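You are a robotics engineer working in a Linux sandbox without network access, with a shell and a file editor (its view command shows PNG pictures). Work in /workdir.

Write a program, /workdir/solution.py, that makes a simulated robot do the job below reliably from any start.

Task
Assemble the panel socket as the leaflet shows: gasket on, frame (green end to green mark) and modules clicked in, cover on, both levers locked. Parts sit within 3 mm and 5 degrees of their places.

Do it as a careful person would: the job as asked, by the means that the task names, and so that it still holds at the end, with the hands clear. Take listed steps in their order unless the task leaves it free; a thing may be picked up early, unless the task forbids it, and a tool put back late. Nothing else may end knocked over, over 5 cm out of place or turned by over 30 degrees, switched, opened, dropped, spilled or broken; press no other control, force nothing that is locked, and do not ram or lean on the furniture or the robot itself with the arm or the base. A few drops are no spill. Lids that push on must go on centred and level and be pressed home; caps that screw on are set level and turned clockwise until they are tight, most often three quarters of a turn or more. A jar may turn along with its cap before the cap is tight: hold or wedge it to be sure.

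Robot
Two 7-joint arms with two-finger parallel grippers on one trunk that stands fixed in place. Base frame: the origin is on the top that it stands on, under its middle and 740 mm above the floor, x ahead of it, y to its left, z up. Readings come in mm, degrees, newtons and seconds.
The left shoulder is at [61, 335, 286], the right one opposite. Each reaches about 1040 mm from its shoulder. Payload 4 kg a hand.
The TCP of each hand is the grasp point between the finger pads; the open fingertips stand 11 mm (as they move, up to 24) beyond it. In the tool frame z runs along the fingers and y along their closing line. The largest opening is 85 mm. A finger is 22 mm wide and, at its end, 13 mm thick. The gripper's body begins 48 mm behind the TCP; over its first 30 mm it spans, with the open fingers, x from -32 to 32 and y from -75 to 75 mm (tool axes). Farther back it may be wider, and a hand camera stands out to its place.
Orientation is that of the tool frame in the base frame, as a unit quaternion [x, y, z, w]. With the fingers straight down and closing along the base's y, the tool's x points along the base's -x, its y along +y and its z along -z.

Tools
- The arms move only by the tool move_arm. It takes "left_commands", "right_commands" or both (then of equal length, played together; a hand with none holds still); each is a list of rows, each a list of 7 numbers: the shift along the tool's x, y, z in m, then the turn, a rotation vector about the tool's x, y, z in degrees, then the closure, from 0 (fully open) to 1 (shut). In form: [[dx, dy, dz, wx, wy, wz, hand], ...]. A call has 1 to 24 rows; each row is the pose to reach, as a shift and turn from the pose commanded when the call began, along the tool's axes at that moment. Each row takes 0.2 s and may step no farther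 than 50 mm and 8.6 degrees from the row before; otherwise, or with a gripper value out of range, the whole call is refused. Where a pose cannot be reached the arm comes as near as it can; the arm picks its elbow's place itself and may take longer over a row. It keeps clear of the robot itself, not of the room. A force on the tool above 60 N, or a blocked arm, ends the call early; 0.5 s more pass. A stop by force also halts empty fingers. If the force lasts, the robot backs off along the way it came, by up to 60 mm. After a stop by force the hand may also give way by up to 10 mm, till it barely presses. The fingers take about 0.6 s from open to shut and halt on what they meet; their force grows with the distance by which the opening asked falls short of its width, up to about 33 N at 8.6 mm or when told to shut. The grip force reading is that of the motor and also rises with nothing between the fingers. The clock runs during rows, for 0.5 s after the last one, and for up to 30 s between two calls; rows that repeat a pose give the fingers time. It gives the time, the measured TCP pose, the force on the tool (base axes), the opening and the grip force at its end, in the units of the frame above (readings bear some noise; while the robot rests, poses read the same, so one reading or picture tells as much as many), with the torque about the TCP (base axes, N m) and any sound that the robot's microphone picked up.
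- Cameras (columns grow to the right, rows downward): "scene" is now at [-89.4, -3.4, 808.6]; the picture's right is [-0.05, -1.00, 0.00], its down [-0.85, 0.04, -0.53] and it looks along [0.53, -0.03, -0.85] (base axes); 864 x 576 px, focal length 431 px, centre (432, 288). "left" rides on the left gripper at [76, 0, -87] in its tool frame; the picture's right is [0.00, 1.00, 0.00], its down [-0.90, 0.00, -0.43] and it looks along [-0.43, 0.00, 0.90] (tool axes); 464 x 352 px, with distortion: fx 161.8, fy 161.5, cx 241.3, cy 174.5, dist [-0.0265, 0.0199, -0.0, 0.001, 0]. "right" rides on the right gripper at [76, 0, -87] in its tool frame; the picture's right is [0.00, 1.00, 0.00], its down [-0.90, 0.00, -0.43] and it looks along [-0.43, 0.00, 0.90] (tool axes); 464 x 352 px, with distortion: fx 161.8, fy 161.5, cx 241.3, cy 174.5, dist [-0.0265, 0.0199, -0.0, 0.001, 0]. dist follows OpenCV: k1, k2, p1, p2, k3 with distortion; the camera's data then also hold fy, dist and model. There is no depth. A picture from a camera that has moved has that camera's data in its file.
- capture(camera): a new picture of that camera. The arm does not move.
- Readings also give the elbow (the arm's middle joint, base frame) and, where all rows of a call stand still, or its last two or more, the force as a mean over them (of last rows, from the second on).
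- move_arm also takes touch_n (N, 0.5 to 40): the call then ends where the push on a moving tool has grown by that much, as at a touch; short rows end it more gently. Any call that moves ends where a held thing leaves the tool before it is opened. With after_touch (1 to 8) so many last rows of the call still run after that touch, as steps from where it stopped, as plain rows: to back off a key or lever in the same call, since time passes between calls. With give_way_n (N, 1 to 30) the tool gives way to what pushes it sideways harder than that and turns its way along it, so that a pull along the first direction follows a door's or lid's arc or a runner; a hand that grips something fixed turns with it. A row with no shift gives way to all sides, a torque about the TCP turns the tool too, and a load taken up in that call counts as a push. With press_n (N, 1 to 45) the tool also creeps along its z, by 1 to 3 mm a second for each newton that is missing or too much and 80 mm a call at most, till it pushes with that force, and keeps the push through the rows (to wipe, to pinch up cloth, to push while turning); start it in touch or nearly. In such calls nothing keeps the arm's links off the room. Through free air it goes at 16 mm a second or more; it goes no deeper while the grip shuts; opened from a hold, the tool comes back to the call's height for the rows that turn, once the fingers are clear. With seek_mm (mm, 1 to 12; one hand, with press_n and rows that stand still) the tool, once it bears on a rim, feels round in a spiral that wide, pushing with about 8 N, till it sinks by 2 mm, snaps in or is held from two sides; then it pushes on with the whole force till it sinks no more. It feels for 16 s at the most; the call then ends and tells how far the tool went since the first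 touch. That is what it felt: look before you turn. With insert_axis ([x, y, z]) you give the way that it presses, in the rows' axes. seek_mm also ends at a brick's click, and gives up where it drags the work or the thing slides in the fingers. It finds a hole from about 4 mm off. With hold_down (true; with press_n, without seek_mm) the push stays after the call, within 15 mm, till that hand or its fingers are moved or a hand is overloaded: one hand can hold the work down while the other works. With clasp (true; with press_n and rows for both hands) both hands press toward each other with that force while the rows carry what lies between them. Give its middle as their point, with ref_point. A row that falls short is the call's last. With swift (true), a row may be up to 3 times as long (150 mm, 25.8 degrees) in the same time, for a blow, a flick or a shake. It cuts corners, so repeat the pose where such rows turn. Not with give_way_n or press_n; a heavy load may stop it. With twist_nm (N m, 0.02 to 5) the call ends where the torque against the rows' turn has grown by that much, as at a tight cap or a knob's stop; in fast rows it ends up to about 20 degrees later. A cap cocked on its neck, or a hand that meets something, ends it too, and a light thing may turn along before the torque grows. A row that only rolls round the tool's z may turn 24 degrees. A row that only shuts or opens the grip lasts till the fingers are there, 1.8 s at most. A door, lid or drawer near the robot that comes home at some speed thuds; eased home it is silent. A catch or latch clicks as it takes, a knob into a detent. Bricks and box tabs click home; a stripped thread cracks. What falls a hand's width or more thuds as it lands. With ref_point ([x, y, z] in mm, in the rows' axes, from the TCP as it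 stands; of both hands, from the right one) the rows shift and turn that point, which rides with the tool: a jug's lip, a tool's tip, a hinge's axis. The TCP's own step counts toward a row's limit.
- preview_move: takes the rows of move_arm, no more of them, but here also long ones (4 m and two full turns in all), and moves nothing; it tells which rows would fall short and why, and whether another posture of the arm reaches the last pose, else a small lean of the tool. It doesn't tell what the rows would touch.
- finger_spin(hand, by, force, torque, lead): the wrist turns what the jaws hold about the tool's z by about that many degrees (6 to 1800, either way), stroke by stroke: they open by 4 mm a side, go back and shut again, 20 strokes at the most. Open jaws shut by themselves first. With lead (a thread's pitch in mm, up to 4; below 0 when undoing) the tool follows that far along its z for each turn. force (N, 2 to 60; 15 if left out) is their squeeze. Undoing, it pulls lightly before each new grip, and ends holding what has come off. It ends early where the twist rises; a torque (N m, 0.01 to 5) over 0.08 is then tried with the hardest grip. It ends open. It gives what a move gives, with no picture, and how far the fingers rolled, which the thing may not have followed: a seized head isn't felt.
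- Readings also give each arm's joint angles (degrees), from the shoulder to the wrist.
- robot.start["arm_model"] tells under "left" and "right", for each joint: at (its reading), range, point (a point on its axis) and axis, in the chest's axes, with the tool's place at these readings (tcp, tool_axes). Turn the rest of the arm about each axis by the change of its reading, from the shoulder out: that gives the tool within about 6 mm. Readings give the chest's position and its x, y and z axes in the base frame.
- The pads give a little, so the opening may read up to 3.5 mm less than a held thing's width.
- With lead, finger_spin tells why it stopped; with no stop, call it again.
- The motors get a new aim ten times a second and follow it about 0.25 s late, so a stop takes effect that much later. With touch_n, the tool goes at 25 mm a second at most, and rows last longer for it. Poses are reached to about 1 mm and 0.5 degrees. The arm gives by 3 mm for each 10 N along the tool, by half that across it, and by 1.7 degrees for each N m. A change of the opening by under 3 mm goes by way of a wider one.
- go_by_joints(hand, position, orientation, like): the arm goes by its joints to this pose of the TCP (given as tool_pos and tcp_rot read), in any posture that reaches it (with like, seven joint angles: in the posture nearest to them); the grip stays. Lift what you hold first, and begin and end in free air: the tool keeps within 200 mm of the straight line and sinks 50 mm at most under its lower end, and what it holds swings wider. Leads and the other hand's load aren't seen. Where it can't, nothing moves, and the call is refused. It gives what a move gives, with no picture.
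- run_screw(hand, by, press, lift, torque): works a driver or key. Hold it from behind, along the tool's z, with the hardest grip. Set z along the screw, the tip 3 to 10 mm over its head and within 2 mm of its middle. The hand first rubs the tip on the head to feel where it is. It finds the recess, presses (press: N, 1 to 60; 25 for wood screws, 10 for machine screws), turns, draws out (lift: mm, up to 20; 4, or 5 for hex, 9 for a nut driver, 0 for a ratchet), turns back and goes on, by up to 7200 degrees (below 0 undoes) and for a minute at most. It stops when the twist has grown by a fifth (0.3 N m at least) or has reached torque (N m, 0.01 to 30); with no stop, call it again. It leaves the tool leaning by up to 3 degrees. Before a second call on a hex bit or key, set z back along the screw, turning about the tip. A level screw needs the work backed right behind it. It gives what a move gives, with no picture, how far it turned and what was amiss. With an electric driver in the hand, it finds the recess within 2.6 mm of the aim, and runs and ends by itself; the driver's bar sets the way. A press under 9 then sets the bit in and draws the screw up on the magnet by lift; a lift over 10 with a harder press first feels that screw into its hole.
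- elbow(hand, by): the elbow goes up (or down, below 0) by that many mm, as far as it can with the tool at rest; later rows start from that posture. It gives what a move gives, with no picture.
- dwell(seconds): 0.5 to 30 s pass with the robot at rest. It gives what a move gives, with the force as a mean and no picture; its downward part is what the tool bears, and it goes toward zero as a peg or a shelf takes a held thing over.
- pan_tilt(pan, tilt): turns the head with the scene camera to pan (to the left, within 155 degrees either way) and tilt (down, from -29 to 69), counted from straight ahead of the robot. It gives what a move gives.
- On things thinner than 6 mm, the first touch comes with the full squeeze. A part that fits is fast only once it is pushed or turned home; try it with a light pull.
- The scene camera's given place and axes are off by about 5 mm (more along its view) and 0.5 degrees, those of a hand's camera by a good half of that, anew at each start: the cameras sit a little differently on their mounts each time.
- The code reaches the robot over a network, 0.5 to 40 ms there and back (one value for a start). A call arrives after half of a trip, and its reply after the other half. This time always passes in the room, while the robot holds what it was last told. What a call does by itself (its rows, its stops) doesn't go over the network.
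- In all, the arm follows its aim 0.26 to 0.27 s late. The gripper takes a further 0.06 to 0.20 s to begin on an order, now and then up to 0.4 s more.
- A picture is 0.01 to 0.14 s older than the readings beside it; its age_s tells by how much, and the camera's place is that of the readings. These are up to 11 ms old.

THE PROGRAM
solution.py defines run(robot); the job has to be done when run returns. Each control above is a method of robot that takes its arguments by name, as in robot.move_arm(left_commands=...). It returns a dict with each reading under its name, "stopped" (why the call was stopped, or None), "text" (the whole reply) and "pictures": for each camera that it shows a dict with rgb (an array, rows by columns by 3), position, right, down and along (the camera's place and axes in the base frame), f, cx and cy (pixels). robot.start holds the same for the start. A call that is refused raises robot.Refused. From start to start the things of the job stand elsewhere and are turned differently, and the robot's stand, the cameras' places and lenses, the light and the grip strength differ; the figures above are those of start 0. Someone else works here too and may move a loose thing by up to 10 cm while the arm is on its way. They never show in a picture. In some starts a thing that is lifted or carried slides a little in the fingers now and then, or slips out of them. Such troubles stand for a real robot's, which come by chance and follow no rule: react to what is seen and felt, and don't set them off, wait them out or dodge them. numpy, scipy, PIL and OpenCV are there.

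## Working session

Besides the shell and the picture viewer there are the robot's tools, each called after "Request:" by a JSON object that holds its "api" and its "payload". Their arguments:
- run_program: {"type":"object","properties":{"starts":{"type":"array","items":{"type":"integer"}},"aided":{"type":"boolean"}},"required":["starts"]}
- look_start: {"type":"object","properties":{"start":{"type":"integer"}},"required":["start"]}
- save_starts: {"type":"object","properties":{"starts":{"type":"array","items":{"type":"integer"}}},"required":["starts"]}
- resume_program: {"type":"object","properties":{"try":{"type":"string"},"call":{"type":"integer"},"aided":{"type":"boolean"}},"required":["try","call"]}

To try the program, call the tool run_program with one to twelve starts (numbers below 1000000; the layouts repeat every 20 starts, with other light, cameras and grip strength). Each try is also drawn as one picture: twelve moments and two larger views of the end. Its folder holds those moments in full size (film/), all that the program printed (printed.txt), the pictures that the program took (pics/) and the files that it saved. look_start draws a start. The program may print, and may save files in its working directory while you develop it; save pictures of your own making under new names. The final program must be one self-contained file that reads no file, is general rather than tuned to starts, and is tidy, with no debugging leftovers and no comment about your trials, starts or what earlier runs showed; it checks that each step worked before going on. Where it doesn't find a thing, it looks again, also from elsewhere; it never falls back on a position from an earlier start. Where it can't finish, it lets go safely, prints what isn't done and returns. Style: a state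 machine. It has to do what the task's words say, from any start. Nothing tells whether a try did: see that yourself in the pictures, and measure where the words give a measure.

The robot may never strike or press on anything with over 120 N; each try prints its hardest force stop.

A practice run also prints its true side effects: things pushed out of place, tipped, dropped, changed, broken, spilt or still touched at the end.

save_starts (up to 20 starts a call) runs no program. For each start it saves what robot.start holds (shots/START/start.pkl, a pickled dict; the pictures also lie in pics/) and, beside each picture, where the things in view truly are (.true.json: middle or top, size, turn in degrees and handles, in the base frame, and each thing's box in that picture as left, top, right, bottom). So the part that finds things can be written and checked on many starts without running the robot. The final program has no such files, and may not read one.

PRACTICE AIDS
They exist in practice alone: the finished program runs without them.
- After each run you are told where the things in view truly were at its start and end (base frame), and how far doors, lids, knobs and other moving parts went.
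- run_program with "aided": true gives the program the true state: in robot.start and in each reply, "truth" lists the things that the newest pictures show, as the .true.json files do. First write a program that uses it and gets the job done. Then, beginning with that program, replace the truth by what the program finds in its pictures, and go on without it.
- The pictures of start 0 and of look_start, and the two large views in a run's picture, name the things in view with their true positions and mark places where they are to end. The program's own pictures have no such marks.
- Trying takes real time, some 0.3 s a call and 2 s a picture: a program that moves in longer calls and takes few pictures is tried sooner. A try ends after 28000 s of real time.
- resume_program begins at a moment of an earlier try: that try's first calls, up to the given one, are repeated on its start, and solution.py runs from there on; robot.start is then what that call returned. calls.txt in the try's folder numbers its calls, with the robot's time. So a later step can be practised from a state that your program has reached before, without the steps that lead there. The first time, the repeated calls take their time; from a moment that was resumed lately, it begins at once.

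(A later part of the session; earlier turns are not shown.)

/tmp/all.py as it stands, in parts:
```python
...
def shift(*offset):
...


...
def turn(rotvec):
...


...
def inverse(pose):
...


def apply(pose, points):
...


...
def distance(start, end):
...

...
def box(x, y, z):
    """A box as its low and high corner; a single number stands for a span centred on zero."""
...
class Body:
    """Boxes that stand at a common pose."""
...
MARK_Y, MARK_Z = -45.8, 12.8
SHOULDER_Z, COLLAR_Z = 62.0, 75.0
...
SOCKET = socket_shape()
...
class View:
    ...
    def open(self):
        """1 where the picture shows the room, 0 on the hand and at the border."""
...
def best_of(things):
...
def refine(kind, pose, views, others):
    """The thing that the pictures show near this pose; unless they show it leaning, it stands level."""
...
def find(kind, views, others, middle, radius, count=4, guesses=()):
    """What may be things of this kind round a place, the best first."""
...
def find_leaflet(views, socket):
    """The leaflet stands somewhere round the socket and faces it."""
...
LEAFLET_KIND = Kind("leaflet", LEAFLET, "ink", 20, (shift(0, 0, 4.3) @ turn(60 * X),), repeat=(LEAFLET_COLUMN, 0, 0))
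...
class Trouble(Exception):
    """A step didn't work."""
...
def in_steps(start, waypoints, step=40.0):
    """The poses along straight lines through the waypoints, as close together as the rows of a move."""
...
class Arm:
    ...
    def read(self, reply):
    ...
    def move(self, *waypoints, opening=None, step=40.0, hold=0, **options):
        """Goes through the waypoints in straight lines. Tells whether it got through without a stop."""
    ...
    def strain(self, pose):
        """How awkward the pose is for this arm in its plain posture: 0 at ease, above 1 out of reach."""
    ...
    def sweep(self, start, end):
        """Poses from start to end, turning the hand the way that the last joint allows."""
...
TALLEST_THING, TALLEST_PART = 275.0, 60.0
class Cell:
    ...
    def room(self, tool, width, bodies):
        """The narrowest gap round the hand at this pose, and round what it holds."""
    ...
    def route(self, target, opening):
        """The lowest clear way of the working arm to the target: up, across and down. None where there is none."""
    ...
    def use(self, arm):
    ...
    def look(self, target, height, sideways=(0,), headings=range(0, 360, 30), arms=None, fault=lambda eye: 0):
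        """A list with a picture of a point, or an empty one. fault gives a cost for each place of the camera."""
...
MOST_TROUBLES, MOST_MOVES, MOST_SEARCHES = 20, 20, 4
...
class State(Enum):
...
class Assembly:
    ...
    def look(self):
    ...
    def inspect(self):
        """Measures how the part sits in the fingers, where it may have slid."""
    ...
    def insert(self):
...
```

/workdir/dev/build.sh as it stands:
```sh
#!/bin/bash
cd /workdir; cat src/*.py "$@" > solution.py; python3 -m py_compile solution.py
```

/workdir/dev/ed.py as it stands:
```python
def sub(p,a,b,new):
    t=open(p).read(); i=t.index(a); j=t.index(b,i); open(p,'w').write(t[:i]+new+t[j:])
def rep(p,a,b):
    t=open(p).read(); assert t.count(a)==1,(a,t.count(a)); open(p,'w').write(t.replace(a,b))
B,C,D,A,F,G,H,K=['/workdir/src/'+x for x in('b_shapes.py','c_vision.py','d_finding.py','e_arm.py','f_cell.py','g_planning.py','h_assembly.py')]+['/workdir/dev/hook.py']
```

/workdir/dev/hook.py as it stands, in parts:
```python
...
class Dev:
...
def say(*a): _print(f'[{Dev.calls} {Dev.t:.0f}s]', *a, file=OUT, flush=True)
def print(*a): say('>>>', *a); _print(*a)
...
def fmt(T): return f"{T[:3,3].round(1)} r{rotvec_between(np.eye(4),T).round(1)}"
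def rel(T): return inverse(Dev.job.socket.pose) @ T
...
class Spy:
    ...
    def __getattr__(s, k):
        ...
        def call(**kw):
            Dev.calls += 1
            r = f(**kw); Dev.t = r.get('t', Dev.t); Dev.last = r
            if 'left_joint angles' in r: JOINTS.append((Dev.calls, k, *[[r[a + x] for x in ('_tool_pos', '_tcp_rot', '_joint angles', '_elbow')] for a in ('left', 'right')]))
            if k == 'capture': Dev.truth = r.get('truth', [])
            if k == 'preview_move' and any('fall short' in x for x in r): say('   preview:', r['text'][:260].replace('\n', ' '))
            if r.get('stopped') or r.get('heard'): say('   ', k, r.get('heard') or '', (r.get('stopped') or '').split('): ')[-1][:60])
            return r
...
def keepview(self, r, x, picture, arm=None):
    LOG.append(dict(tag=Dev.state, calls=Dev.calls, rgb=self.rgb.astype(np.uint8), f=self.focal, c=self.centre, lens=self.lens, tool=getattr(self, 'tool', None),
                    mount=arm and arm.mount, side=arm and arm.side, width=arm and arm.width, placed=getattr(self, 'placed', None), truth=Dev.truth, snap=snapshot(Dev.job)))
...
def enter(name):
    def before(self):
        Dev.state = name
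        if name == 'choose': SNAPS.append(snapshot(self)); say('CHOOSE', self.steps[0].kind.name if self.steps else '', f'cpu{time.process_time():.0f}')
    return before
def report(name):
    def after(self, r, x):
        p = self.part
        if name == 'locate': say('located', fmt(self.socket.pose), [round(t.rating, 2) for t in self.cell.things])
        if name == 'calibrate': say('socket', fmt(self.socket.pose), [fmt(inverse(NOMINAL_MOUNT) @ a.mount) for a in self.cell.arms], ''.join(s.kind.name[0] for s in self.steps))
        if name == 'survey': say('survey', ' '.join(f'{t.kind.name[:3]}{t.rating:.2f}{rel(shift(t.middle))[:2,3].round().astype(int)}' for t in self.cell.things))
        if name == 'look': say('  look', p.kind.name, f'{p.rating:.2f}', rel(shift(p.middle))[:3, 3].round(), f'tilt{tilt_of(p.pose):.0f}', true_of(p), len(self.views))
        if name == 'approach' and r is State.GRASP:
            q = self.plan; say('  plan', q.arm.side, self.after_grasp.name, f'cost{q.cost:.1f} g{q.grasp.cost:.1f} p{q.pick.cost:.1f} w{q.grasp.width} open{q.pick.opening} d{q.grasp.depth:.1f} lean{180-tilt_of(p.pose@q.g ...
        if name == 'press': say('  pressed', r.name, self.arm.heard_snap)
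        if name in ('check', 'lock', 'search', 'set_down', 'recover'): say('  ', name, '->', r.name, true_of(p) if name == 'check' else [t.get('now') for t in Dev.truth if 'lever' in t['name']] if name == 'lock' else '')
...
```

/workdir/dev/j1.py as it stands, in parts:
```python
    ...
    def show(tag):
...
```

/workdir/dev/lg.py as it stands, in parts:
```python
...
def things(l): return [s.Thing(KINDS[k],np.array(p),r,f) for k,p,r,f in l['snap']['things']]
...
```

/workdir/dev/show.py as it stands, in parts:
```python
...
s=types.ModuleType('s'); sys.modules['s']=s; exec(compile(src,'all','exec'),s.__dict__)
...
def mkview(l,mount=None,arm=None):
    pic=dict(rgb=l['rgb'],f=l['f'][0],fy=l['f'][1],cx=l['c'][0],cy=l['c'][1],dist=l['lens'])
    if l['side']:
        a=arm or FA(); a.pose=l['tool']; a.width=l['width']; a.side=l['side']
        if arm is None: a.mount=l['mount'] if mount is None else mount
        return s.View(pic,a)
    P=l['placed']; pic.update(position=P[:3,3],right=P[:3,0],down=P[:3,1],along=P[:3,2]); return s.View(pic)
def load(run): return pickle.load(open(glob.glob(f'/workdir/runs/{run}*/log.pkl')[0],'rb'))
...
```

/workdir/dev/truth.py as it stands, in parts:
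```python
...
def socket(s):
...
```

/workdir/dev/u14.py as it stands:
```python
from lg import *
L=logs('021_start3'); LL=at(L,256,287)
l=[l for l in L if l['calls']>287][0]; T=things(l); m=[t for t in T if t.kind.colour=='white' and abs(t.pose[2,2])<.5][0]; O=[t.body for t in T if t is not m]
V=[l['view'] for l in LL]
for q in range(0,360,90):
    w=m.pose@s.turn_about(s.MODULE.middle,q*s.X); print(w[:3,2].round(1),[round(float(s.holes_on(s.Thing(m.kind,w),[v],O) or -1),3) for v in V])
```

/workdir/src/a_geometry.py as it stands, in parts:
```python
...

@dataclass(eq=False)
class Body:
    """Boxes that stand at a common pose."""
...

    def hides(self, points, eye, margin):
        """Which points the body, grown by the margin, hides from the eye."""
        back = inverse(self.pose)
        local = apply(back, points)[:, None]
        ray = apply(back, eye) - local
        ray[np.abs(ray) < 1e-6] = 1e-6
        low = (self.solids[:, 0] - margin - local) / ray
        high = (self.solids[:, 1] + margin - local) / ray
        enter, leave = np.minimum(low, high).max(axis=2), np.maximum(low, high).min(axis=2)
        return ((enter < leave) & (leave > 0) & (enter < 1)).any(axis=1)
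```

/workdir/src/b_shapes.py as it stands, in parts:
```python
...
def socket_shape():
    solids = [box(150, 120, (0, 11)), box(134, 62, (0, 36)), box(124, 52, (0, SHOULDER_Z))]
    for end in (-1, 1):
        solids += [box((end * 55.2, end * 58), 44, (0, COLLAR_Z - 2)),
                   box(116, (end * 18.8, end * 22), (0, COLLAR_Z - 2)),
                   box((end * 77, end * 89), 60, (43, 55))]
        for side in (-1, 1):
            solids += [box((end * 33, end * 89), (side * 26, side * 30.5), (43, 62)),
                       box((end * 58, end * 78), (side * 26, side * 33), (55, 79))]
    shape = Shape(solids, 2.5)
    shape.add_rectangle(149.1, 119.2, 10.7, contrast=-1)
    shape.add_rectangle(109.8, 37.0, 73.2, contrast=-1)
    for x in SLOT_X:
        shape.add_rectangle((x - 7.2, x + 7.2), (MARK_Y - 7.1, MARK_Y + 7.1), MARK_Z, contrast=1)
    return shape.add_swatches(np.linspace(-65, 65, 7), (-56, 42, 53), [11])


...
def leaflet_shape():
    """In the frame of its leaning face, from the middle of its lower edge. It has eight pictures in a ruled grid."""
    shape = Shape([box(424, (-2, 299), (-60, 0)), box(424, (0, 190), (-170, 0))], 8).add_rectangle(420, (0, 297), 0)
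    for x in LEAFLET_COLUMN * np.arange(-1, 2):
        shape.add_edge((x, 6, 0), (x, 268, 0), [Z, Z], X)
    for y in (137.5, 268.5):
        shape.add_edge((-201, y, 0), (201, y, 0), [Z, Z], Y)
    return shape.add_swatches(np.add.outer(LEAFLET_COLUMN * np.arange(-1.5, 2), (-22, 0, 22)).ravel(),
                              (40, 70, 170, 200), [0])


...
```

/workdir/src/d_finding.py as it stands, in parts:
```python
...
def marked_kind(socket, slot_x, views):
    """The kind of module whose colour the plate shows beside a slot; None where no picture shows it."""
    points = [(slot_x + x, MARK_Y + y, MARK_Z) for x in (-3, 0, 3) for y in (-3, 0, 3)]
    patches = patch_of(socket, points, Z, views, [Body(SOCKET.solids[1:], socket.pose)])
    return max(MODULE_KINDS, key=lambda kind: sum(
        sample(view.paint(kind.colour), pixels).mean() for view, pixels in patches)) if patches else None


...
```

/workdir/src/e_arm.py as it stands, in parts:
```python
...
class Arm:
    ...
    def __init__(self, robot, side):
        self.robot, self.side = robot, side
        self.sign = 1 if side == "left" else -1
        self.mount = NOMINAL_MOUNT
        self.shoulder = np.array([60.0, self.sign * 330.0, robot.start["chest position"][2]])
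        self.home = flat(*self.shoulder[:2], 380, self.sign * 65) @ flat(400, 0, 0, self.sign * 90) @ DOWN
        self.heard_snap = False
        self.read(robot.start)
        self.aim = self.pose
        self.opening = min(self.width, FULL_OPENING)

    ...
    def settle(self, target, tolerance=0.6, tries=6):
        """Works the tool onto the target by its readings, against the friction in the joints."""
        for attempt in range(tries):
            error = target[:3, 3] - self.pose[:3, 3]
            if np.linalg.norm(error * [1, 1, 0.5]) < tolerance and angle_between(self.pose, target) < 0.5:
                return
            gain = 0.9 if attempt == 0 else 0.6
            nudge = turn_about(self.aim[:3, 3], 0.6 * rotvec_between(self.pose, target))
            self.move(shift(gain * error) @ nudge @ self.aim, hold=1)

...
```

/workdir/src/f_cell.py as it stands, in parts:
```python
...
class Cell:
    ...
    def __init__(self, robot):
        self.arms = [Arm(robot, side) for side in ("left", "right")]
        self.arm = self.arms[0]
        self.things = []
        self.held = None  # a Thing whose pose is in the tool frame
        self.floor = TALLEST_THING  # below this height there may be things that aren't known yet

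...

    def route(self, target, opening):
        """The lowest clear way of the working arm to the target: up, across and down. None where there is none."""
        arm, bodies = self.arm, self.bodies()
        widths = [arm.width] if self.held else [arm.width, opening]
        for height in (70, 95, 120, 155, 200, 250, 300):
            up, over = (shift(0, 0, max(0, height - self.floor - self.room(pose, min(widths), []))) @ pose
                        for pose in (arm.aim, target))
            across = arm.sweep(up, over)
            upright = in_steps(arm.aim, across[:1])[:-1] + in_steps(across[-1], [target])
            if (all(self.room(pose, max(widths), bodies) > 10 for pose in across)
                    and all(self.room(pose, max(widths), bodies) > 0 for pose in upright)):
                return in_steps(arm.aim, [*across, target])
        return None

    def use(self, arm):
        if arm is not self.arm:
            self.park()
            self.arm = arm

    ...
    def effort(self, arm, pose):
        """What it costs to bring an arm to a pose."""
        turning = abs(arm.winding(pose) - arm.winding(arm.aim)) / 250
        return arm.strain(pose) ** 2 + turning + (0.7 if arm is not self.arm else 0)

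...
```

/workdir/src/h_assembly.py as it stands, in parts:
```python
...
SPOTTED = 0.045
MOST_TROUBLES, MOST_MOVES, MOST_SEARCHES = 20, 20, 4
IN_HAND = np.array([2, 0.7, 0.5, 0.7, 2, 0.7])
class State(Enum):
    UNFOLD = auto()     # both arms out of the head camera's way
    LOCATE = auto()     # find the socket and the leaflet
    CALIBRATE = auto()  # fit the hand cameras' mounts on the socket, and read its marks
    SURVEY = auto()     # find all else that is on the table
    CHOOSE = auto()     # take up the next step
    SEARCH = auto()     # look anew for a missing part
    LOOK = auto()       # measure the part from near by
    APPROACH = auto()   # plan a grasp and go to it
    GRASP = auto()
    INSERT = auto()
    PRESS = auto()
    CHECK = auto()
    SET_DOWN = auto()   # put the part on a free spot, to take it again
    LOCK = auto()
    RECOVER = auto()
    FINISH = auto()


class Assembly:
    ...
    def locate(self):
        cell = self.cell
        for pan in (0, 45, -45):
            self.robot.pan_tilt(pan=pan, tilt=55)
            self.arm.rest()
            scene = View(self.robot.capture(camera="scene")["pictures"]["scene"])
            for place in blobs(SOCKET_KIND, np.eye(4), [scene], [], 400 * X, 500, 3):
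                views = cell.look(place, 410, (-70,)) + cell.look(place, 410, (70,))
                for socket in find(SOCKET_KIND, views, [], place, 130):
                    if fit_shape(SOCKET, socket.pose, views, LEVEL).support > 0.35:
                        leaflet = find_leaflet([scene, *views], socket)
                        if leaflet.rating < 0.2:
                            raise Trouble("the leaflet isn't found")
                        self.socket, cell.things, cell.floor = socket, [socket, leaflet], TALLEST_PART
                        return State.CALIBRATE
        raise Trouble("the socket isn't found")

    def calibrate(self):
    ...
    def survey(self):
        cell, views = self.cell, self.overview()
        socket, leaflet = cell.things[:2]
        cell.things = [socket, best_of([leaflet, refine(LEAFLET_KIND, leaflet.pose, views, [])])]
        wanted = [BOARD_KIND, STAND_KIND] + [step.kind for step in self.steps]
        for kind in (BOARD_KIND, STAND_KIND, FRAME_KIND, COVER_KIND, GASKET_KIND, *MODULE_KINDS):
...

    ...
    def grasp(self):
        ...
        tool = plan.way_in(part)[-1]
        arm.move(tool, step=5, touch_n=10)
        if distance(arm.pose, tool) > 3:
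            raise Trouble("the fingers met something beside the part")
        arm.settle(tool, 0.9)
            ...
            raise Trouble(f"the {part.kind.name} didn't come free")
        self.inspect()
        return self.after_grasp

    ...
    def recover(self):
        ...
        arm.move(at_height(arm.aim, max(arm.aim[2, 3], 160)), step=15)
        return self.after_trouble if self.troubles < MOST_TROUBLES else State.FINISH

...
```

View /workdir/dev/v.png

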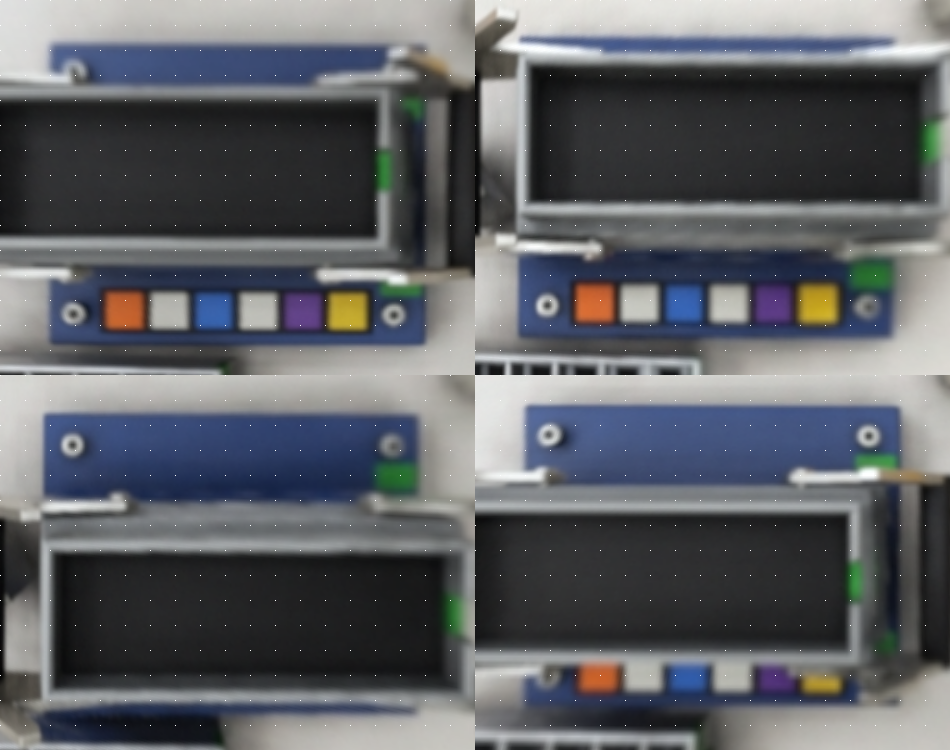

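```bash
cd /workdir; sed -i "s/^l=\[l for l in L if l\['calls'\]>287\]\[0\]/l=LL[-1]/" dev/u14.py; python3 dev/u14.py
python3 - <<'E'
import sys; sys.path.insert(0,'dev')
from ed import *
rep(B,'''    solids = [box(150, 120, (0, 11)), box(134, 62, (0, 36)), box(124, 52, (0, SHOULDER_Z))]''','''    solids = [box(150, 120, (0, 11)), box(108, (-55, -37), (0, MARK_Z - 1)), box(134, 62, (0, 36)),
              box(124, 52, (0, SHOULDER_Z))]''')
rep(B,'''                       box((end * 58, end * 78), (side * 26, side * 33), (55, 79))]''','''                       box((end * 58, end * 78), (side * 26, side * 33), (55, 79)),
                       box((end * 59, end * 69), (side * 42, side * 52), (0, 16))]''')
rep(D,"[Body(SOCKET.solids[1:], socket.pose)]","[Body(SOCKET.solids[2:], socket.pose)]")
# route
sub(F,"    def route(self","    def use(self",'''    def route(self, target, opening):
        """The lowest clear way of the working arm to the target: up, across and down. None where there is none."""
        arm, bodies = self.arm, self.bodies()
        tall = [thing.body for thing in self.things if thing.kind is LEAFLET_KIND]
        widths = [arm.width] if self.held else [arm.width, opening]
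        for height in (70, 95, 120, 155, 200, 250, 320):
            up, over = (shift(0, 0, max(0, height - self.floor - self.room(pose, min(widths), []))) @ pose
                        for pose in (arm.aim, target))
            across = arm.sweep(up, over)
            upright = in_steps(arm.aim, across[:1])[:-1] + in_steps(across[-1], [target])
            berths = (across, bodies, 10), (across[1:-1], tall, 35), (upright, bodies, 0)
            if all(self.room(pose, max(widths), near) > berth for poses, near, berth in berths for pose in poses):
                return in_steps(arm.aim, [across[0], *across, across[-1], target])
        return None

''')
rep(F,'''        self.floor = TALLEST_THING  #''','''        self.failed = []  # poses of the tool at which a grasp has failed
        self.floor = TALLEST_THING  #''')
rep(F,'''        return arm.strain(pose) ** 2 + turning + (0.7 if arm is not self.arm else 0)''','''        failures = sum(distance(pose, failed) < 12 and abs(pose[:3, 1] @ failed[:3, 1]) > 0.98 for failed in self.failed)
        return arm.strain(pose) ** 2 + turning + 0.7 * (arm is not self.arm) + 1.5 * failures''')
rep(H,'''        arm.move(tool, step=5, touch_n=10)
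        if distance(arm.pose, tool) > 3:
            raise''','''        cell.failed.append(tool)
        if not arm.move(tool, step=5, hold=1, touch_n=10) and distance(arm.pose, tool) > 2.5:
            raise''')
rep(H,'''        self.inspect()
        return self.after_grasp''','''        cell.failed.pop()
        self.inspect()
        return self.after_grasp''')
rep(A,"@ nudge @ self.aim, hold=1)","@ nudge @ self.aim, hold=1, touch_n=10)")
rep(H,'''                        leaflet = find_leaflet([scene, *views], socket)
                        if leaflet.rating < 0.2:
                            raise Trouble("the leaflet isn't found")
                        self.socket, cell.things, cell.floor = socket, [socket, leaflet], TALLEST_PART
                        return State.CALIBRATE
        raise Trouble("the socket isn't found")
''','''                        self.socket, self.views = socket, [scene, *views]
                        return State.LEAFLET
        raise Trouble("the socket isn't found")

    def leaflet(self):
        leaflet = find_leaflet(self.views, self.socket)
        for x in (-170, 170):
            self.views += self.cell.look(apply(leaflet.pose, (x, -20 * self.troubles, 0)) * [1, 1, 0], 410)
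        leaflet = find_leaflet(self.views, self.socket)
        if leaflet.rating < 0.25:
            raise Trouble("the leaflet isn't found")
        self.cell.things, self.cell.floor = [self.socket, leaflet], TALLEST_PART
        return State.CALIBRATE
''')
rep(H,'''    LOCATE = auto()     # find the socket and the leaflet
''','''    LOCATE = auto()     # find the socket
    LEAFLET = auto()    # find the leaflet, the one tall thing on the table
''')
rep(H,'''        socket, leaflet = cell.things[:2]
        cell.things = [socket, best_of([leaflet, refine(LEAFLET_KIND, leaflet.pose, views, [])])]
''','')
rep(B,"box(424, (-2, 299), (-60, 0)), box(424, (0, 190), (-170, 0))","box(436, (-8, 305), (-60, 0)), box(436, (0, 190), (-170, 0))")
rep(K,"        if name == 'locate': say('located', fmt(self.socket.pose), [round(t.rating, 2) for t in self.cell.things])","        if name == 'leaflet': say('located', fmt(self.socket.pose), [round(t.rating, 2) for t in self.cell.things], [(apply(self.cell.things[1].pose @ turn(-60 * X), (0, 95, 0))[:2] - t['centre'][:2]).round() for t in Dev.truth if t['name'] == 'leaflet'])")
E
grep -n "solids\[0\]" src/*.py
```

```text
[-0.5  0.9 -0. ] [-1.0, -1.0, -1.0, -1.0, -1.0, 0.06]
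[0.9 0.5 0. ] [-1.0, -1.0, -1.0, 0.027, -1.0, -1.0]
[ 0.5 -0.9  0. ] [-1.0, -1.0, 0.112, -1.0, -1.0, -1.0]
[-0.9 -0.5 -0. ] [-1.0, -1.0, -1.0, -1.0, 0.032, -1.0]
src/d_finding.py:96:    lowest = (poses[:, 2, :3] @ corners(kind.shape.solids[0]).T).min(axis=1) + poses[:, 2, 3]
src/d_finding.py:172:        outline = cv2.convexHull(view.project(apply(pose, corners(kind.shape.solids[0]))).astype(np.float32))
src/f_cell.py:91:        points = apply(thing.pose, corners(thing.kind.shape.solids[0]))
```

```bash
cd /workdir; python3 - <<'E'
import sys; sys.path.insert(0,'dev')
from ed import *
rep(A,"        self.heard_snap = False\n        self.read(robot.start)","        self.heard_snap = False\n        self.bumps = 0\n        self.read(robot.start)")
rep(A,'''                self.aim = self.pose
                return False''','''                self.bumps += "passed its limit" in str(reply["stopped"])
                self.aim = self.pose
                return False''')
rep(H,"MOST_TROUBLES, MOST_MOVES, MOST_SEARCHES = 20, 20, 4","MOST_TROUBLES, MOST_BUMPS, MOST_MOVES, MOST_SEARCHES = 20, 3, 20, 4")
rep(H,"        return self.after_trouble if self.troubles < MOST_TROUBLES else State.FINISH","        hopeless = self.troubles >= MOST_TROUBLES or sum(arm.bumps for arm in cell.arms) >= MOST_BUMPS\n        return State.FINISH if hopeless else self.after_trouble")
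rep(K,"            if r.get('stopped') or r.get('heard'): say(","            if 'left the tool' in str(r.get('stopped')): say('    LOST', r['text'][:400].replace('\\n', ' '), fmt(rel(Dev.job.arm.aim)), apply(inverse(Dev.job.socket.pose), r[Dev.job.arm.side + '_tool_pos']), Dev.state)\n            if r.get('stopped') or r.get('heard'): say(")
E
bash dev/build.sh dev/hook.py
```

```text
(no output)
```

Request:
{"api": "run_program", "payload": {"starts": [22,23,25,26,27,29,31,32,34,36,37,39], "aided": true}}

```text
start 22: the simulator could not run this start; take another

start 23: the simulator could not run this start; take another

start 25: the simulator could not run this start; take another

start 26: the program did not end by itself; ended at 142 s after 96 calls; force stops 0; side effects: none; picture: runs/025_start26/film.png
truly, at the start (base frame, mm): gasket middle [326.0, 190.0, 17.0], turned 129.0 degrees; socket cover middle [241.0, 35.0, 31.0], turned -85.0 degrees; module frame middle [351.0, -54.0, 11.0], turned -50.0 degrees; orange power module middle [698.0, -237.0, 17.0], turned -146.0 degrees; white signal module middle [629.0, -27.0, 17.0], turned 70.0 degrees; blue air module middle [486.0, 128.0, 17.0], turned -173.0 degrees; white signal module middle [602.0, -288.0, 17.0], turned -102.0 degrees; purple data module middle [562.0, 86.0, 17.0], turned 180.0 degrees; yellow brake module middle [463.0, -94.0, 17.0], turned 83.0 degrees; right locking lever middle [408.0, 87.0, 52.0], turned to 45.0 degrees (shut 0.0, open 45.0); leaflet middle [269.0, -264.0, 133.0], turned 135.0 degrees; left locking lever middle [511.0, -16.0, 52.0], turned to 45.0 degrees (shut 0.0, open 45.0); ribbed parts board middle [261.0, 136.0, 7.0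], turned 129.0 degrees; module stand middle [605.0, -152.0, 6.0], turned 135.0 degrees
truly, at the end (base frame, mm): gasket middle [326.0, 190.0, 17.0], turned 129.0 degrees; socket cover middle [241.0, 35.0, 31.0], turned -85.0 degrees; module frame middle [351.0, -54.0, 11.0], turned -50.0 degrees; orange power module middle [698.0, -237.0, 17.0], turned -146.0 degrees; white signal module middle [629.0, -27.0, 17.0], turned 70.0 degrees; blue air module middle [486.0, 128.0, 17.0], turned -173.0 degrees; white signal module middle [602.0, -288.0, 17.0], turned -102.0 degrees; purple data module middle [562.0, 86.0, 17.0], turned 180.0 degrees; yellow brake module middle [463.0, -94.0, 17.0], turned 83.0 degrees; module stand middle [605.0, -152.0, 6.0], turned 135.0 degrees; leaflet middle [269.0, -264.0, 133.0], turned 135.0 degrees; left locking lever middle [511.0, -16.0, 52.0], turned to 45.0 degrees (shut 0.0, open 45.0); connector hood middle [568.0, -654.0, 28.0], turned 130.0 degrees; bench bin middle [537.0, -693.0, 43.0], turned 135.0 degrees; right locking lever middle [408.0, 87.0, 52.0], turned to 45.0 degrees (shut 0.0, open 45.0)
truly, parts that move: right locking lever turns from 0 (shut) to 45 (open) degrees: 45 at the start, 45 to 45 on the way, 45 at the end; left locking lever turns from 0 (shut) to 45 (open) degrees: 45 at the start, 45 to 45 on the way, 45 at the end

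start 27: the simulator could not run this start; take another

start 29: the simulator could not run this start; take another

start 31: the simulator could not run this start; take another

start 32: the simulator could not run this start; take another

start 34: the simulator could not run this start; take another

start 36: the program ran to its end; ended at 1087 s after 524 calls; force stops 0; side effects: none; picture: runs/025_start36/film.png
truly, at the start (base frame, mm): gasket middle [381.0, 133.0, 17.0], turned 133.0 degrees; socket cover middle [453.0, -60.0, 27.0], turned 126.0 degrees; module frame middle [282.0, 119.0, 22.0], turned -23.0 degrees; orange power module middle [446.0, -225.0, 17.0], turned 30.0 degrees; white signal module middle [550.0, -154.0, 17.0], turned -52.0 degrees; blue air module middle [761.0, -299.0, 17.0], turned -96.0 degrees; white signal module middle [546.0, 100.0, 17.0], turned 54.0 degrees; purple data module middle [412.0, -190.0, 17.0], turned -70.0 degrees; yellow brake module middle [705.0, -112.0, 17.0], turned 7.0 degrees; left locking lever middle [582.0, -87.0, 52.0], turned to 45.0 degrees (shut 0.0, open 45.0); right locking lever middle [478.0, 16.0, 52.0], turned to 45.0 degrees (shut 0.0, open 45.0); leaflet middle [305.0, -314.0, 133.0], turned 135.0 degrees; ribbed parts board middle [319.0, 75.0, 7.0], turned 133.0 degrees; module stand middle [675.0, -223.0, 6.0], turned 135.0 degrees
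truly, at the end (base frame, mm): gasket middle [530.0, -35.0, 65.0], turned -45.0 degrees; socket cover middle [530.0, -35.0, 88.0], turned 135.0 degrees; module frame middle [529.0, -34.0, 75.0], turned 135.0 degrees; orange power module middle [562.0, -66.0, 84.0], turned 135.0 degrees; white signal module middle [524.0, -29.0, 84.0], turned -45.0 degrees; blue air module middle [537.0, -42.0, 84.0], turned -45.0 degrees; white signal module middle [549.0, -54.0, 84.0], turned -45.0 degrees; purple data module middle [512.0, -17.0, 84.0], turned -45.0 degrees
truly, parts that move: left locking lever turns from 0 (shut) to 45 (open) degrees: 45 at the start, -0 to 45 on the way, 0 at the end; right locking lever turns from 0 (shut) to 45 (open) degrees: 45 at the start, -0 to 45 on the way, 0 at the end
The socket is assembled.
troubles 0 moves 0 cpu168

start 37: the simulator could not run this start; take another

start 39: the simulator could not run this start; take another
```

```bash
cd /workdir; free -m; nproc; uptime; ls -d runs/025*; for d in runs/025*; do echo $d $(ls $d | tr '\n' ' '); done; tail -5 runs/025_start26/calls.txt; tail -5 runs/025_start26/printed.txt; tail -5 runs/025_start26/dev.txt; ps aux --sort=-%mem | head -5 | cut -c1-200
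```

```text
               total        used        free      shared  buff/cache   available
Mem:            3987         346        3639          13         222        3640
Swap:              0           0           0
2
 13:19:37 up  4:40,  0 users,  load average: 0.09, 0.50, 3.90
runs/025_start22
runs/025_start23
runs/025_start25
runs/025_start26
runs/025_start27
runs/025_start29
runs/025_start31
runs/025_start32
runs/025_start34
runs/025_start36
runs/025_start37
runs/025_start39
runs/025_start22 dev.txt pics printed.txt solution.py
runs/025_start23 dev.txt pics printed.txt solution.py
runs/025_start25 dev.txt pics printed.txt solution.py
runs/025_start26 calls.txt dev.txt film film.png pics printed.txt solution.py
runs/025_start27 dev.txt pics printed.txt solution.py
runs/025_start29 dev.txt pics printed.txt solution.py
runs/025_start31 dev.txt pics printed.txt solution.py
runs/025_start32 dev.txt pics printed.txt solution.py
runs/025_start34 dev.txt pics printed.txt solution.py
runs/025_start36 calls.txt dev.txt film film.png joints.pkl log.pkl pics printed.txt snaps.pkl solution.py
runs/025_start37 dev.txt pics printed.txt solution.py
runs/025_start39 dev.txt pics printed.txt solution.py
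92 138.1 s capture
93 138.2 s preview_move
94 141.0 s move_arm
95 142.1 s dwell
96 142.1 s capture
[43 69s]     fit calibrate 0.91 [ 1.6 -4.5  0. ] r[ 0. -0.  0.]
[43 69s]     fit calibrate 0.67 [-3.8  2.3  0. ] r[-0.  0. -0.]
[65 102s]     fit calibrate 0.88 [ 0.1  0.1 -0. ] r[ 0. -0. -0.]
[65 102s]     fit calibrate 0.73 [-0.1 -0.   0. ] r[-0.  0. -0.]
[65 102s] socket [459.7  35.5   0.1] r[ -0.   0. 135.] ['[-3.2  1.2  1.3] r[-0.2 -0.  -0.1]', '[ 2.2 -0.8 -5.9] r[ 0.3  0.1 -0. ]'] gfowbwpyc
USER       PID %CPU %MEM    VSZ   RSS TTY      STAT START   TIME COMMAND
root         1  0.8  0.3  67984 13640 ?        S<Ll 08:39   2:19 /process_api --firecracker-init --addr 0.0.0.0:2024 --max-ws-buffer-size 32768 --block-local-connections --log-vsock-port 5002 --contro
agent    10582  0.0  0.1   7112  4180 ?        R    13:19   0:00 ps aux --sort=-%mem
agent    10584  0.0  0.0   7696  3356 ?        S    13:19   0:00 cut -c1-200
```

```bash
cd /workdir; cat > dev/u16.py <<'E'
import resource
from lg import *
def mem(t): print(t,resource.getrusage(0).ru_maxrss//1024,'MB',f'{time.process_time():.1f}s')
mem('import')
L=[l for l in load('021_start3') if l['tag']=='survey']; V=[mkview(l) for l in L]; T=things(L[0]); mem('views')
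O=[s.ROBOT]+[t.body for t in T]
for k in (s.BOARD_KIND,s.STAND_KIND,s.FRAME_KIND,s.COVER_KIND,s.GASKET_KIND,*s.MODULE_KINDS):
    F=s.find(k,V,O,s.apply(T[0].pose,[0,60,0]),480,8 if k.colour=='white' else 4); O+=[f.body for f in F[:1]]; mem(f'{k.name} {F[0].rating:.2f}')
E
python3 dev/u16.py | sed -n '1,3p;$p'
python3 - <<'E'
import sys; sys.path.insert(0,'dev')
from ed import *
G0='/workdir/src/a_geometry.py'
t=open(G0).read(); i=t.index("    def hides(self")
t=t[:i]+'''    def hides(self, points, eye, margin):
        """Which points the body, grown by the margin, hides from the eye."""
        back = inverse(self.pose)
        points, eye, solids = apply(back, points), apply(back, eye), self.solids + [[-margin], [margin]]
        hidden = crosses(np.array([[solids[:, 0].min(axis=0), solids[:, 1].max(axis=0)]]), points, eye)
        if len(solids) > 1 and hidden.any():
            hidden[hidden] = crosses(solids, points[hidden], eye)
        return hidden
'''
t=t.replace('''@dataclass(eq=False)
class Body:''','''def crosses(solids, starts, end):
    """Which of the lines from the starts to the end pass through one of the boxes."""
    ray = (end - starts)[:, None]
    ray[np.abs(ray) < 1e-6] = 1e-6
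    low, high = ((solids[:, side] - starts[:, None]) / ray for side in (0, 1))
    enter, leave = np.minimum(low, high).max(axis=2), np.maximum(low, high).min(axis=2)
    return ((enter < leave) & (leave > 0) & (enter < 1)).any(axis=1)


@dataclass(eq=False)
class Body:''')
open(G0,'w').write(t)
rep(K,"rgb=self.rgb.astype(np.uint8)","png=cv2.imencode('.png', self.rgb.astype(np.uint8))[1]")
rep(K,"f'cpu{time.process_time():.0f}')\n    pickle","f'cpu{time.process_time():.0f}', __import__('resource').getrusage(0).ru_maxrss // 1024, 'MB')\n    pickle")
rep('/workdir/dev/show.py',"    pic=dict(rgb=l['rgb'],","    pic=dict(rgb=l['rgb'] if 'rgb' in l else cv2.imdecode(l['png'],1),")
E
python3 dev/u16.py; cut -c1-200 runs/025_start36/dev.txt | head -24
```

```text
import 79 MB 0.8s
views 106 MB 0.9s
board 0.67 183 MB 2.0s
white module 0.76 282 MB 55.9s
import 79 MB 1.1s
views 106 MB 1.1s
board 0.67 183 MB 2.7s
stand 0.79 195 MB 4.1s
frame 0.65 225 MB 13.9s
cover 0.52 225 MB 17.9s
gasket 0.86 232 MB 21.9s
orange module 0.83 232 MB 25.1s
yellow module 0.78 232 MB 29.4s
blue module 0.71 234 MB 31.1s
purple module 0.51 238 MB 34.6s
white module 0.76 241 MB 50.2s
[17 26s]     fit locate 0.60 [ 0. -0.  0.] r[-0. -0. -0.]
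[31 50s] located [532.1 -32.7   0. ] r[ -0.   0. 135.] [0.21, 0.59] [array([ 2., -2.])]
[51 79s]     fit calibrate 0.83 [-0.6  2.8 -0. ] r[ 0. -0.  0.]
[51 79s]     fit calibrate 0.74 [ 0.7 -2.7 -0. ] r[-0.  0. -0.]
[72 109s]     fit calibrate 0.80 [ 0.1  0.1 -0. ] r[-0.   0.   0.1]
[72 109s]     fit calibrate 0.64 [-0.1 -0.   0. ] r[ 0.  -0.   0.1]
[72 109s] socket [530.4 -35.1   0. ] r[ -0.   0. 135.] ['[ 0.1 -0.4  6.2] r[0.2 0.5 0. ]', '[-0.7 -1.   0. ] r[-0.1  0.1  0.3]'] gfowbwpyc
[103 151s] survey soc0.21[0 0] lea0.59[-40 409] boa0.53[228  72] sta0.71[-235   30] fra0.74[286  68] cov0.62[37 72] gas0.86[225 -13] ora0.79[-75 194] blu0.52[-349   23] pur0.51[-26 192] whi0.81[  86 -
[103 151s] CHOOSE gasket cpu98
[112 168s]   look gasket 0.90 [224. -13.  17.] tilt0 err[-0.  -0.4 -0.5] tilt0 2
[114 176s]   plan right INSERT cost1.0 g0.9 p0.0 w52.0 open68.0 d7.0 lean0 slide[0. 0. 0.]
[116 178s]     fit grasp 0.89 [ 0.1  0.  -0. ] r[-0.  0.  0.]
[122 192s]     in hand [-0.  -0.2  0.1] r[-0.  -1.  -0.1] w52.1 sup0.91/0.91 err[-0.2 -0.  -1.1] tilt0
[127 205s]     in hand [0.1 0.  0.1] r[0.1 0.5 0. ] w52.1 sup0.88/0.88 err[ 0.3 -0.  -0.5] tilt1
[133 218s]     move_arm  the force on the tool changed by as much as was asked; the c
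[133 218s]     down to 9.7 [-2.3 -2.  10.2] [ 0.3 -0.4]
[134 222s]     move_arm  it sank and bears again, or is held from two sides; the comm
[134 222s]     seek to 0.2 [-1.7 -2.1  6.2] [ 0.1 -0.2]
[146 242s]     fit check 0.90 [-0.1  0.  -0.9] r[-0.4 -0.1  0.1]
[146 242s]    check -> CHOOSE err[ 0.4 -0.1 -0.5] tilt0
[146 242s] CHOOSE frame cpu103
[156 260s]   look frame 0.70 [286.  67.  20.] tilt10 err[-1.6  0.4 -2.3] tilt11 2
[159 274s]   plan right INSERT cost0.1 g0.0 p0.0 w36.6 open52.6 d12.0 lean10 slide[0. 0. 0.]
[161 276s]     fit grasp 0.78 [ 0.1  0.1 -0. ] r[-0.  0. -0.]
```

```bash
cd /workdir; sed -n 113,146p runs/025_start36/calls.txt | awk '{printf "%s:%s:%s  ", $1,$2,$4}'; echo; sed -n 25,135p runs/025_start36/dev.txt | grep -v -E 'fit grasp|in hand|CHOOSE' | cut -c1-120; grep located runs/025*/dev.txt | cut -c6-16,60-
```

```text
113:172.8:preview_move  114:176.5:move_arm  115:178.4:dwell  116:179.2:capture  117:182.7:move_arm  118:184.4:move_arm  119:186.8:move_arm  120:190.5:move_arm  121:192.3:dwell  122:193.1:capture  123:194.6:preview_move  124:200.7:move_arm  125:202.9:move_arm  126:204.7:dwell  127:205.5:capture  128:208.0:move_arm  129:209.7:move_arm  130:211.4:move_arm  131:213.1:move_arm  132:214.8:move_arm  133:218.3:move_arm  134:222.4:move_arm  135:224.1:move_arm  136:226.0:move_arm  137:227.1:preview_move  138:230.2:move_arm  139:232.0:move_arm  140:233.8:dwell  141:234.6:capture  142:236.1:preview_move  143:238.8:move_arm  144:240.5:move_arm  145:242.2:dwell  146:243.0:capture  
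[176 312s]     move_arm  the force on the tool changed by as much as was asked; the c
[176 312s]     down to 7.3 [-1.2 -0.3  0. ] [-0.4 -0.1]
[177 316s]     move_arm  it sank and bears again, or is held from two sides; the comm
[177 316s]     seek to -0.5 [-2.3 -1.3  6. ] [0.2 0.5]
[182 326s]     press 4.8 [ 0.  -0.3 -0.1]
[183 329s]     move_arm snap 
[183 329s]     press -0.3 [-2.7 -1.9  8.9]
[184 330s]   pressed CHECK True
[194 347s]     fit check 0.71 [ 0.  -0.2 -0.3] r[-0.2 -0.  -0.2]
[204 369s]   look orange module 0.84 [-75. 194.  17.] tilt0 err[ 0.  -0.  -0.1] tilt0 2
[206 377s]   plan right INSERT cost0.0 g0.0 p0.0 w15.0 open31.0 d11.0 lean0 slide[0. 0. 0.]
[220 408s]     down to 13.1 [-0.3  1.2  1.2] [-0.2  0.6]
[225 419s]     press 13.2 [0.1 0.2 0.3]
[226 422s]     move_arm snap 
[226 422s]     press -0.3 [0.2 1.  8.3]
[237 441s]   look white module 0.81 [  85. -107.   17.] tilt0 err[-0.5  0.5 -0. ] tilt0 2
[240 452s]   plan right INSERT cost0.3 g0.1 p0.0 w30.0 open46.0 d11.0 lean0 slide[0. 0. 0.]
[255 485s]     down to 13.3 [-1.6 -2.   1.8] [-0.2  0. ]
[260 496s]     press 12.7 [-0.2 -0.4  1.6]
[261 499s]     move_arm snap 
[261 499s]     press -0.2 [-3.7 -3.  12.4]
[272 520s]   look blue module 0.73 [-350.   24.   17.] tilt0 err[-0.3 -0.1  0. ] tilt0 2
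[274 530s]   plan right INSERT cost0.6 g0.5 p0.0 w15.0 open31.0 d11.0 lean15 slide[0. 0. 0.]
[292 567s]     down to 13.4 [-1.4 -0.5  0.1] [ 0.3 -0.1]
[293 569s]     down to 12.8 [-1.1 -0.7  1.4] [0.1 0. ]
[298 578s]     press 27.8 [-0.1  0.   0.3]
[299 581s]     press 13.2 [0.5 0.3 0.9]
[300 584s]     move_arm snap 
[300 584s]     press -0.1 [-2.  -1.5 11.2]
[310 602s]   look white module 0.80 [-98.  69.  17.] tilt0 err[0.5 0.7 0. ] tilt0 2
[312 612s]   plan right INSERT cost0.0 g0.0 p0.0 w15.0 open31.0 d11.0 lean0 slide[0. 0. 0.]
[328 645s]     down to 13.0 [-0.5 -0.2  1.2] [0.  0.5]
[334 656s]     press 27.7 [-0.6  0.  -0.4]
[335 659s]     press 14.2 [-0.2 -0.2 -0.1]
[336 662s]     move_arm snap 
[336 662s]     press -0.3 [-4.9 -2.1 12. ]
[346 680s]   look purple module 0.53 [-26. 193.  17.] tilt0 err[ 0.6 -0.2 -0. ] tilt0 2
[349 689s]   plan right INSERT cost0.0 g0.0 p0.0 w15.0 open31.0 d11.0 lean0 slide[0. 0. 0.]
[365 722s]     move_arm  the force on the tool changed by as much as was asked; the c
[365 722s]     down to 17.4 [ 0.  -1.9  9.7] [ 0.8 -0.1]
[366 726s]     move_arm  it sank and bears again, or is held from two sides; the comm
[366 726s]     seek to 10.7 [-1.2 -2.3  6.3] [0.  0.8]
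[371 737s]     press 12.5 [-0.2  0.   0.1]
[372 740s]     move_arm snap 
[372 740s]     press -0.1 [-3.  -4.1 13.2]
[421 838s]   look yellow module 0.90 [-178.  -70.   17.] tilt0 err[ 0.2  0.6 -0. ] tilt0 2
[424 846s]   plan right INSERT cost0.5 g0.5 p0.0 w30.0 open46.0 d15.0 lean15 slide[0. 0. 0.]
[440 879s]     down to 14.1 [-1.1 -2.4  1.4] [ 0.2 -0. ]
[441 881s]     down to 12.5 [-1.5 -3.1  2.7] [0.2 0. ]
[446 893s]     press 13.4 [ 0.1 -0.1 -0.2]
[447 897s]     move_arm snap 
[447 897s]     press -0.1 [-3.4 -3.8 12.5]
[458 916s]   look cover 0.92 [37. 72. 26.] tilt16 err[-0.1 -0.  -1.1] tilt16 2
[460 936s]   plan right INSERT cost1.7 g0.5 p1.0 w52.0 open68.0 d22.0 lean16 slide[-5.7 -5.7  0. ]
[480 977s]     down to 0.4 [ 1.5 -0.5  0.3] [0.3 0.6]
[486 989s]     press 17.2 [-0.1  0.  -0.6]
[487 992s]     press 2.7 [0.2 0.  0.1]
[488 994s]     press -0.4 [-2.1 -2.   7.9]
[489 996s]   pressed CHECK False
[497 1010s]     fit check 0.81 [ 0.5 -0.7  0.3] r[-1.8  0.1 -0.1]
[503 1031s]     arc 60.9 [-4.2  5.6 -4.7]
[509 1043s]     lever reach 77.75 [ 46.9 -27.4 239.4] [0.0, 45.0]
[514 1062s]     arc 60.7 [ 5.6 -2.3 -1.8]
[520 1075s]     lever reach 78.0 [ 63.4  25.8 240.9] [0.0, 0.0]
[524 1087s] >>> The socket is assembled.
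[524 1087s] >>> troubles 0 moves 0 cpu168
025_start22 ] r[ -0.    0.  135.1] [0.23, 0.41] [array([-4., -2.])]
025_start23 ] r[  0.  -0. -45.] [0.08, 0.48] [array([-0.,  2.])]
025_start251] r[ -0.    0.  135.6] [0.31, 0.49] [array([ 0., -4.])]
025_start261] r[ -0.   0. 135.] [0.55, 0.53] [array([ 1., -3.])]
025_start27 ] r[ -0.    0.  135.1] [0.37, 0.48] [array([2., 2.])]
025_start29 ] r[ -0.    0.  134.9] [0.46, 0.5] [array([-1., -3.])]
025_start31 ] r[ -0.    0.  135.1] [0.68, 0.51] [array([-2.,  2.])]
025_start32 ] r[ 0.  -0.  43.8] [0.23, 0.57] [array([ 0., -1.])]
025_start34 ] r[ -0.    0.  135.2] [0.42, 0.53] [array([0., 0.])]
025_start36 ] r[ -0.   0. 135.] [0.21, 0.59] [array([ 2., -2.])]
025_start37 ] r[ -0.    0.  134.9] [0.42, 0.49] [array([-5., -2.])]
025_start39 ] r[-0.  0. 45.] [0.22, 0.39] [array([-2.,  5.])]
```

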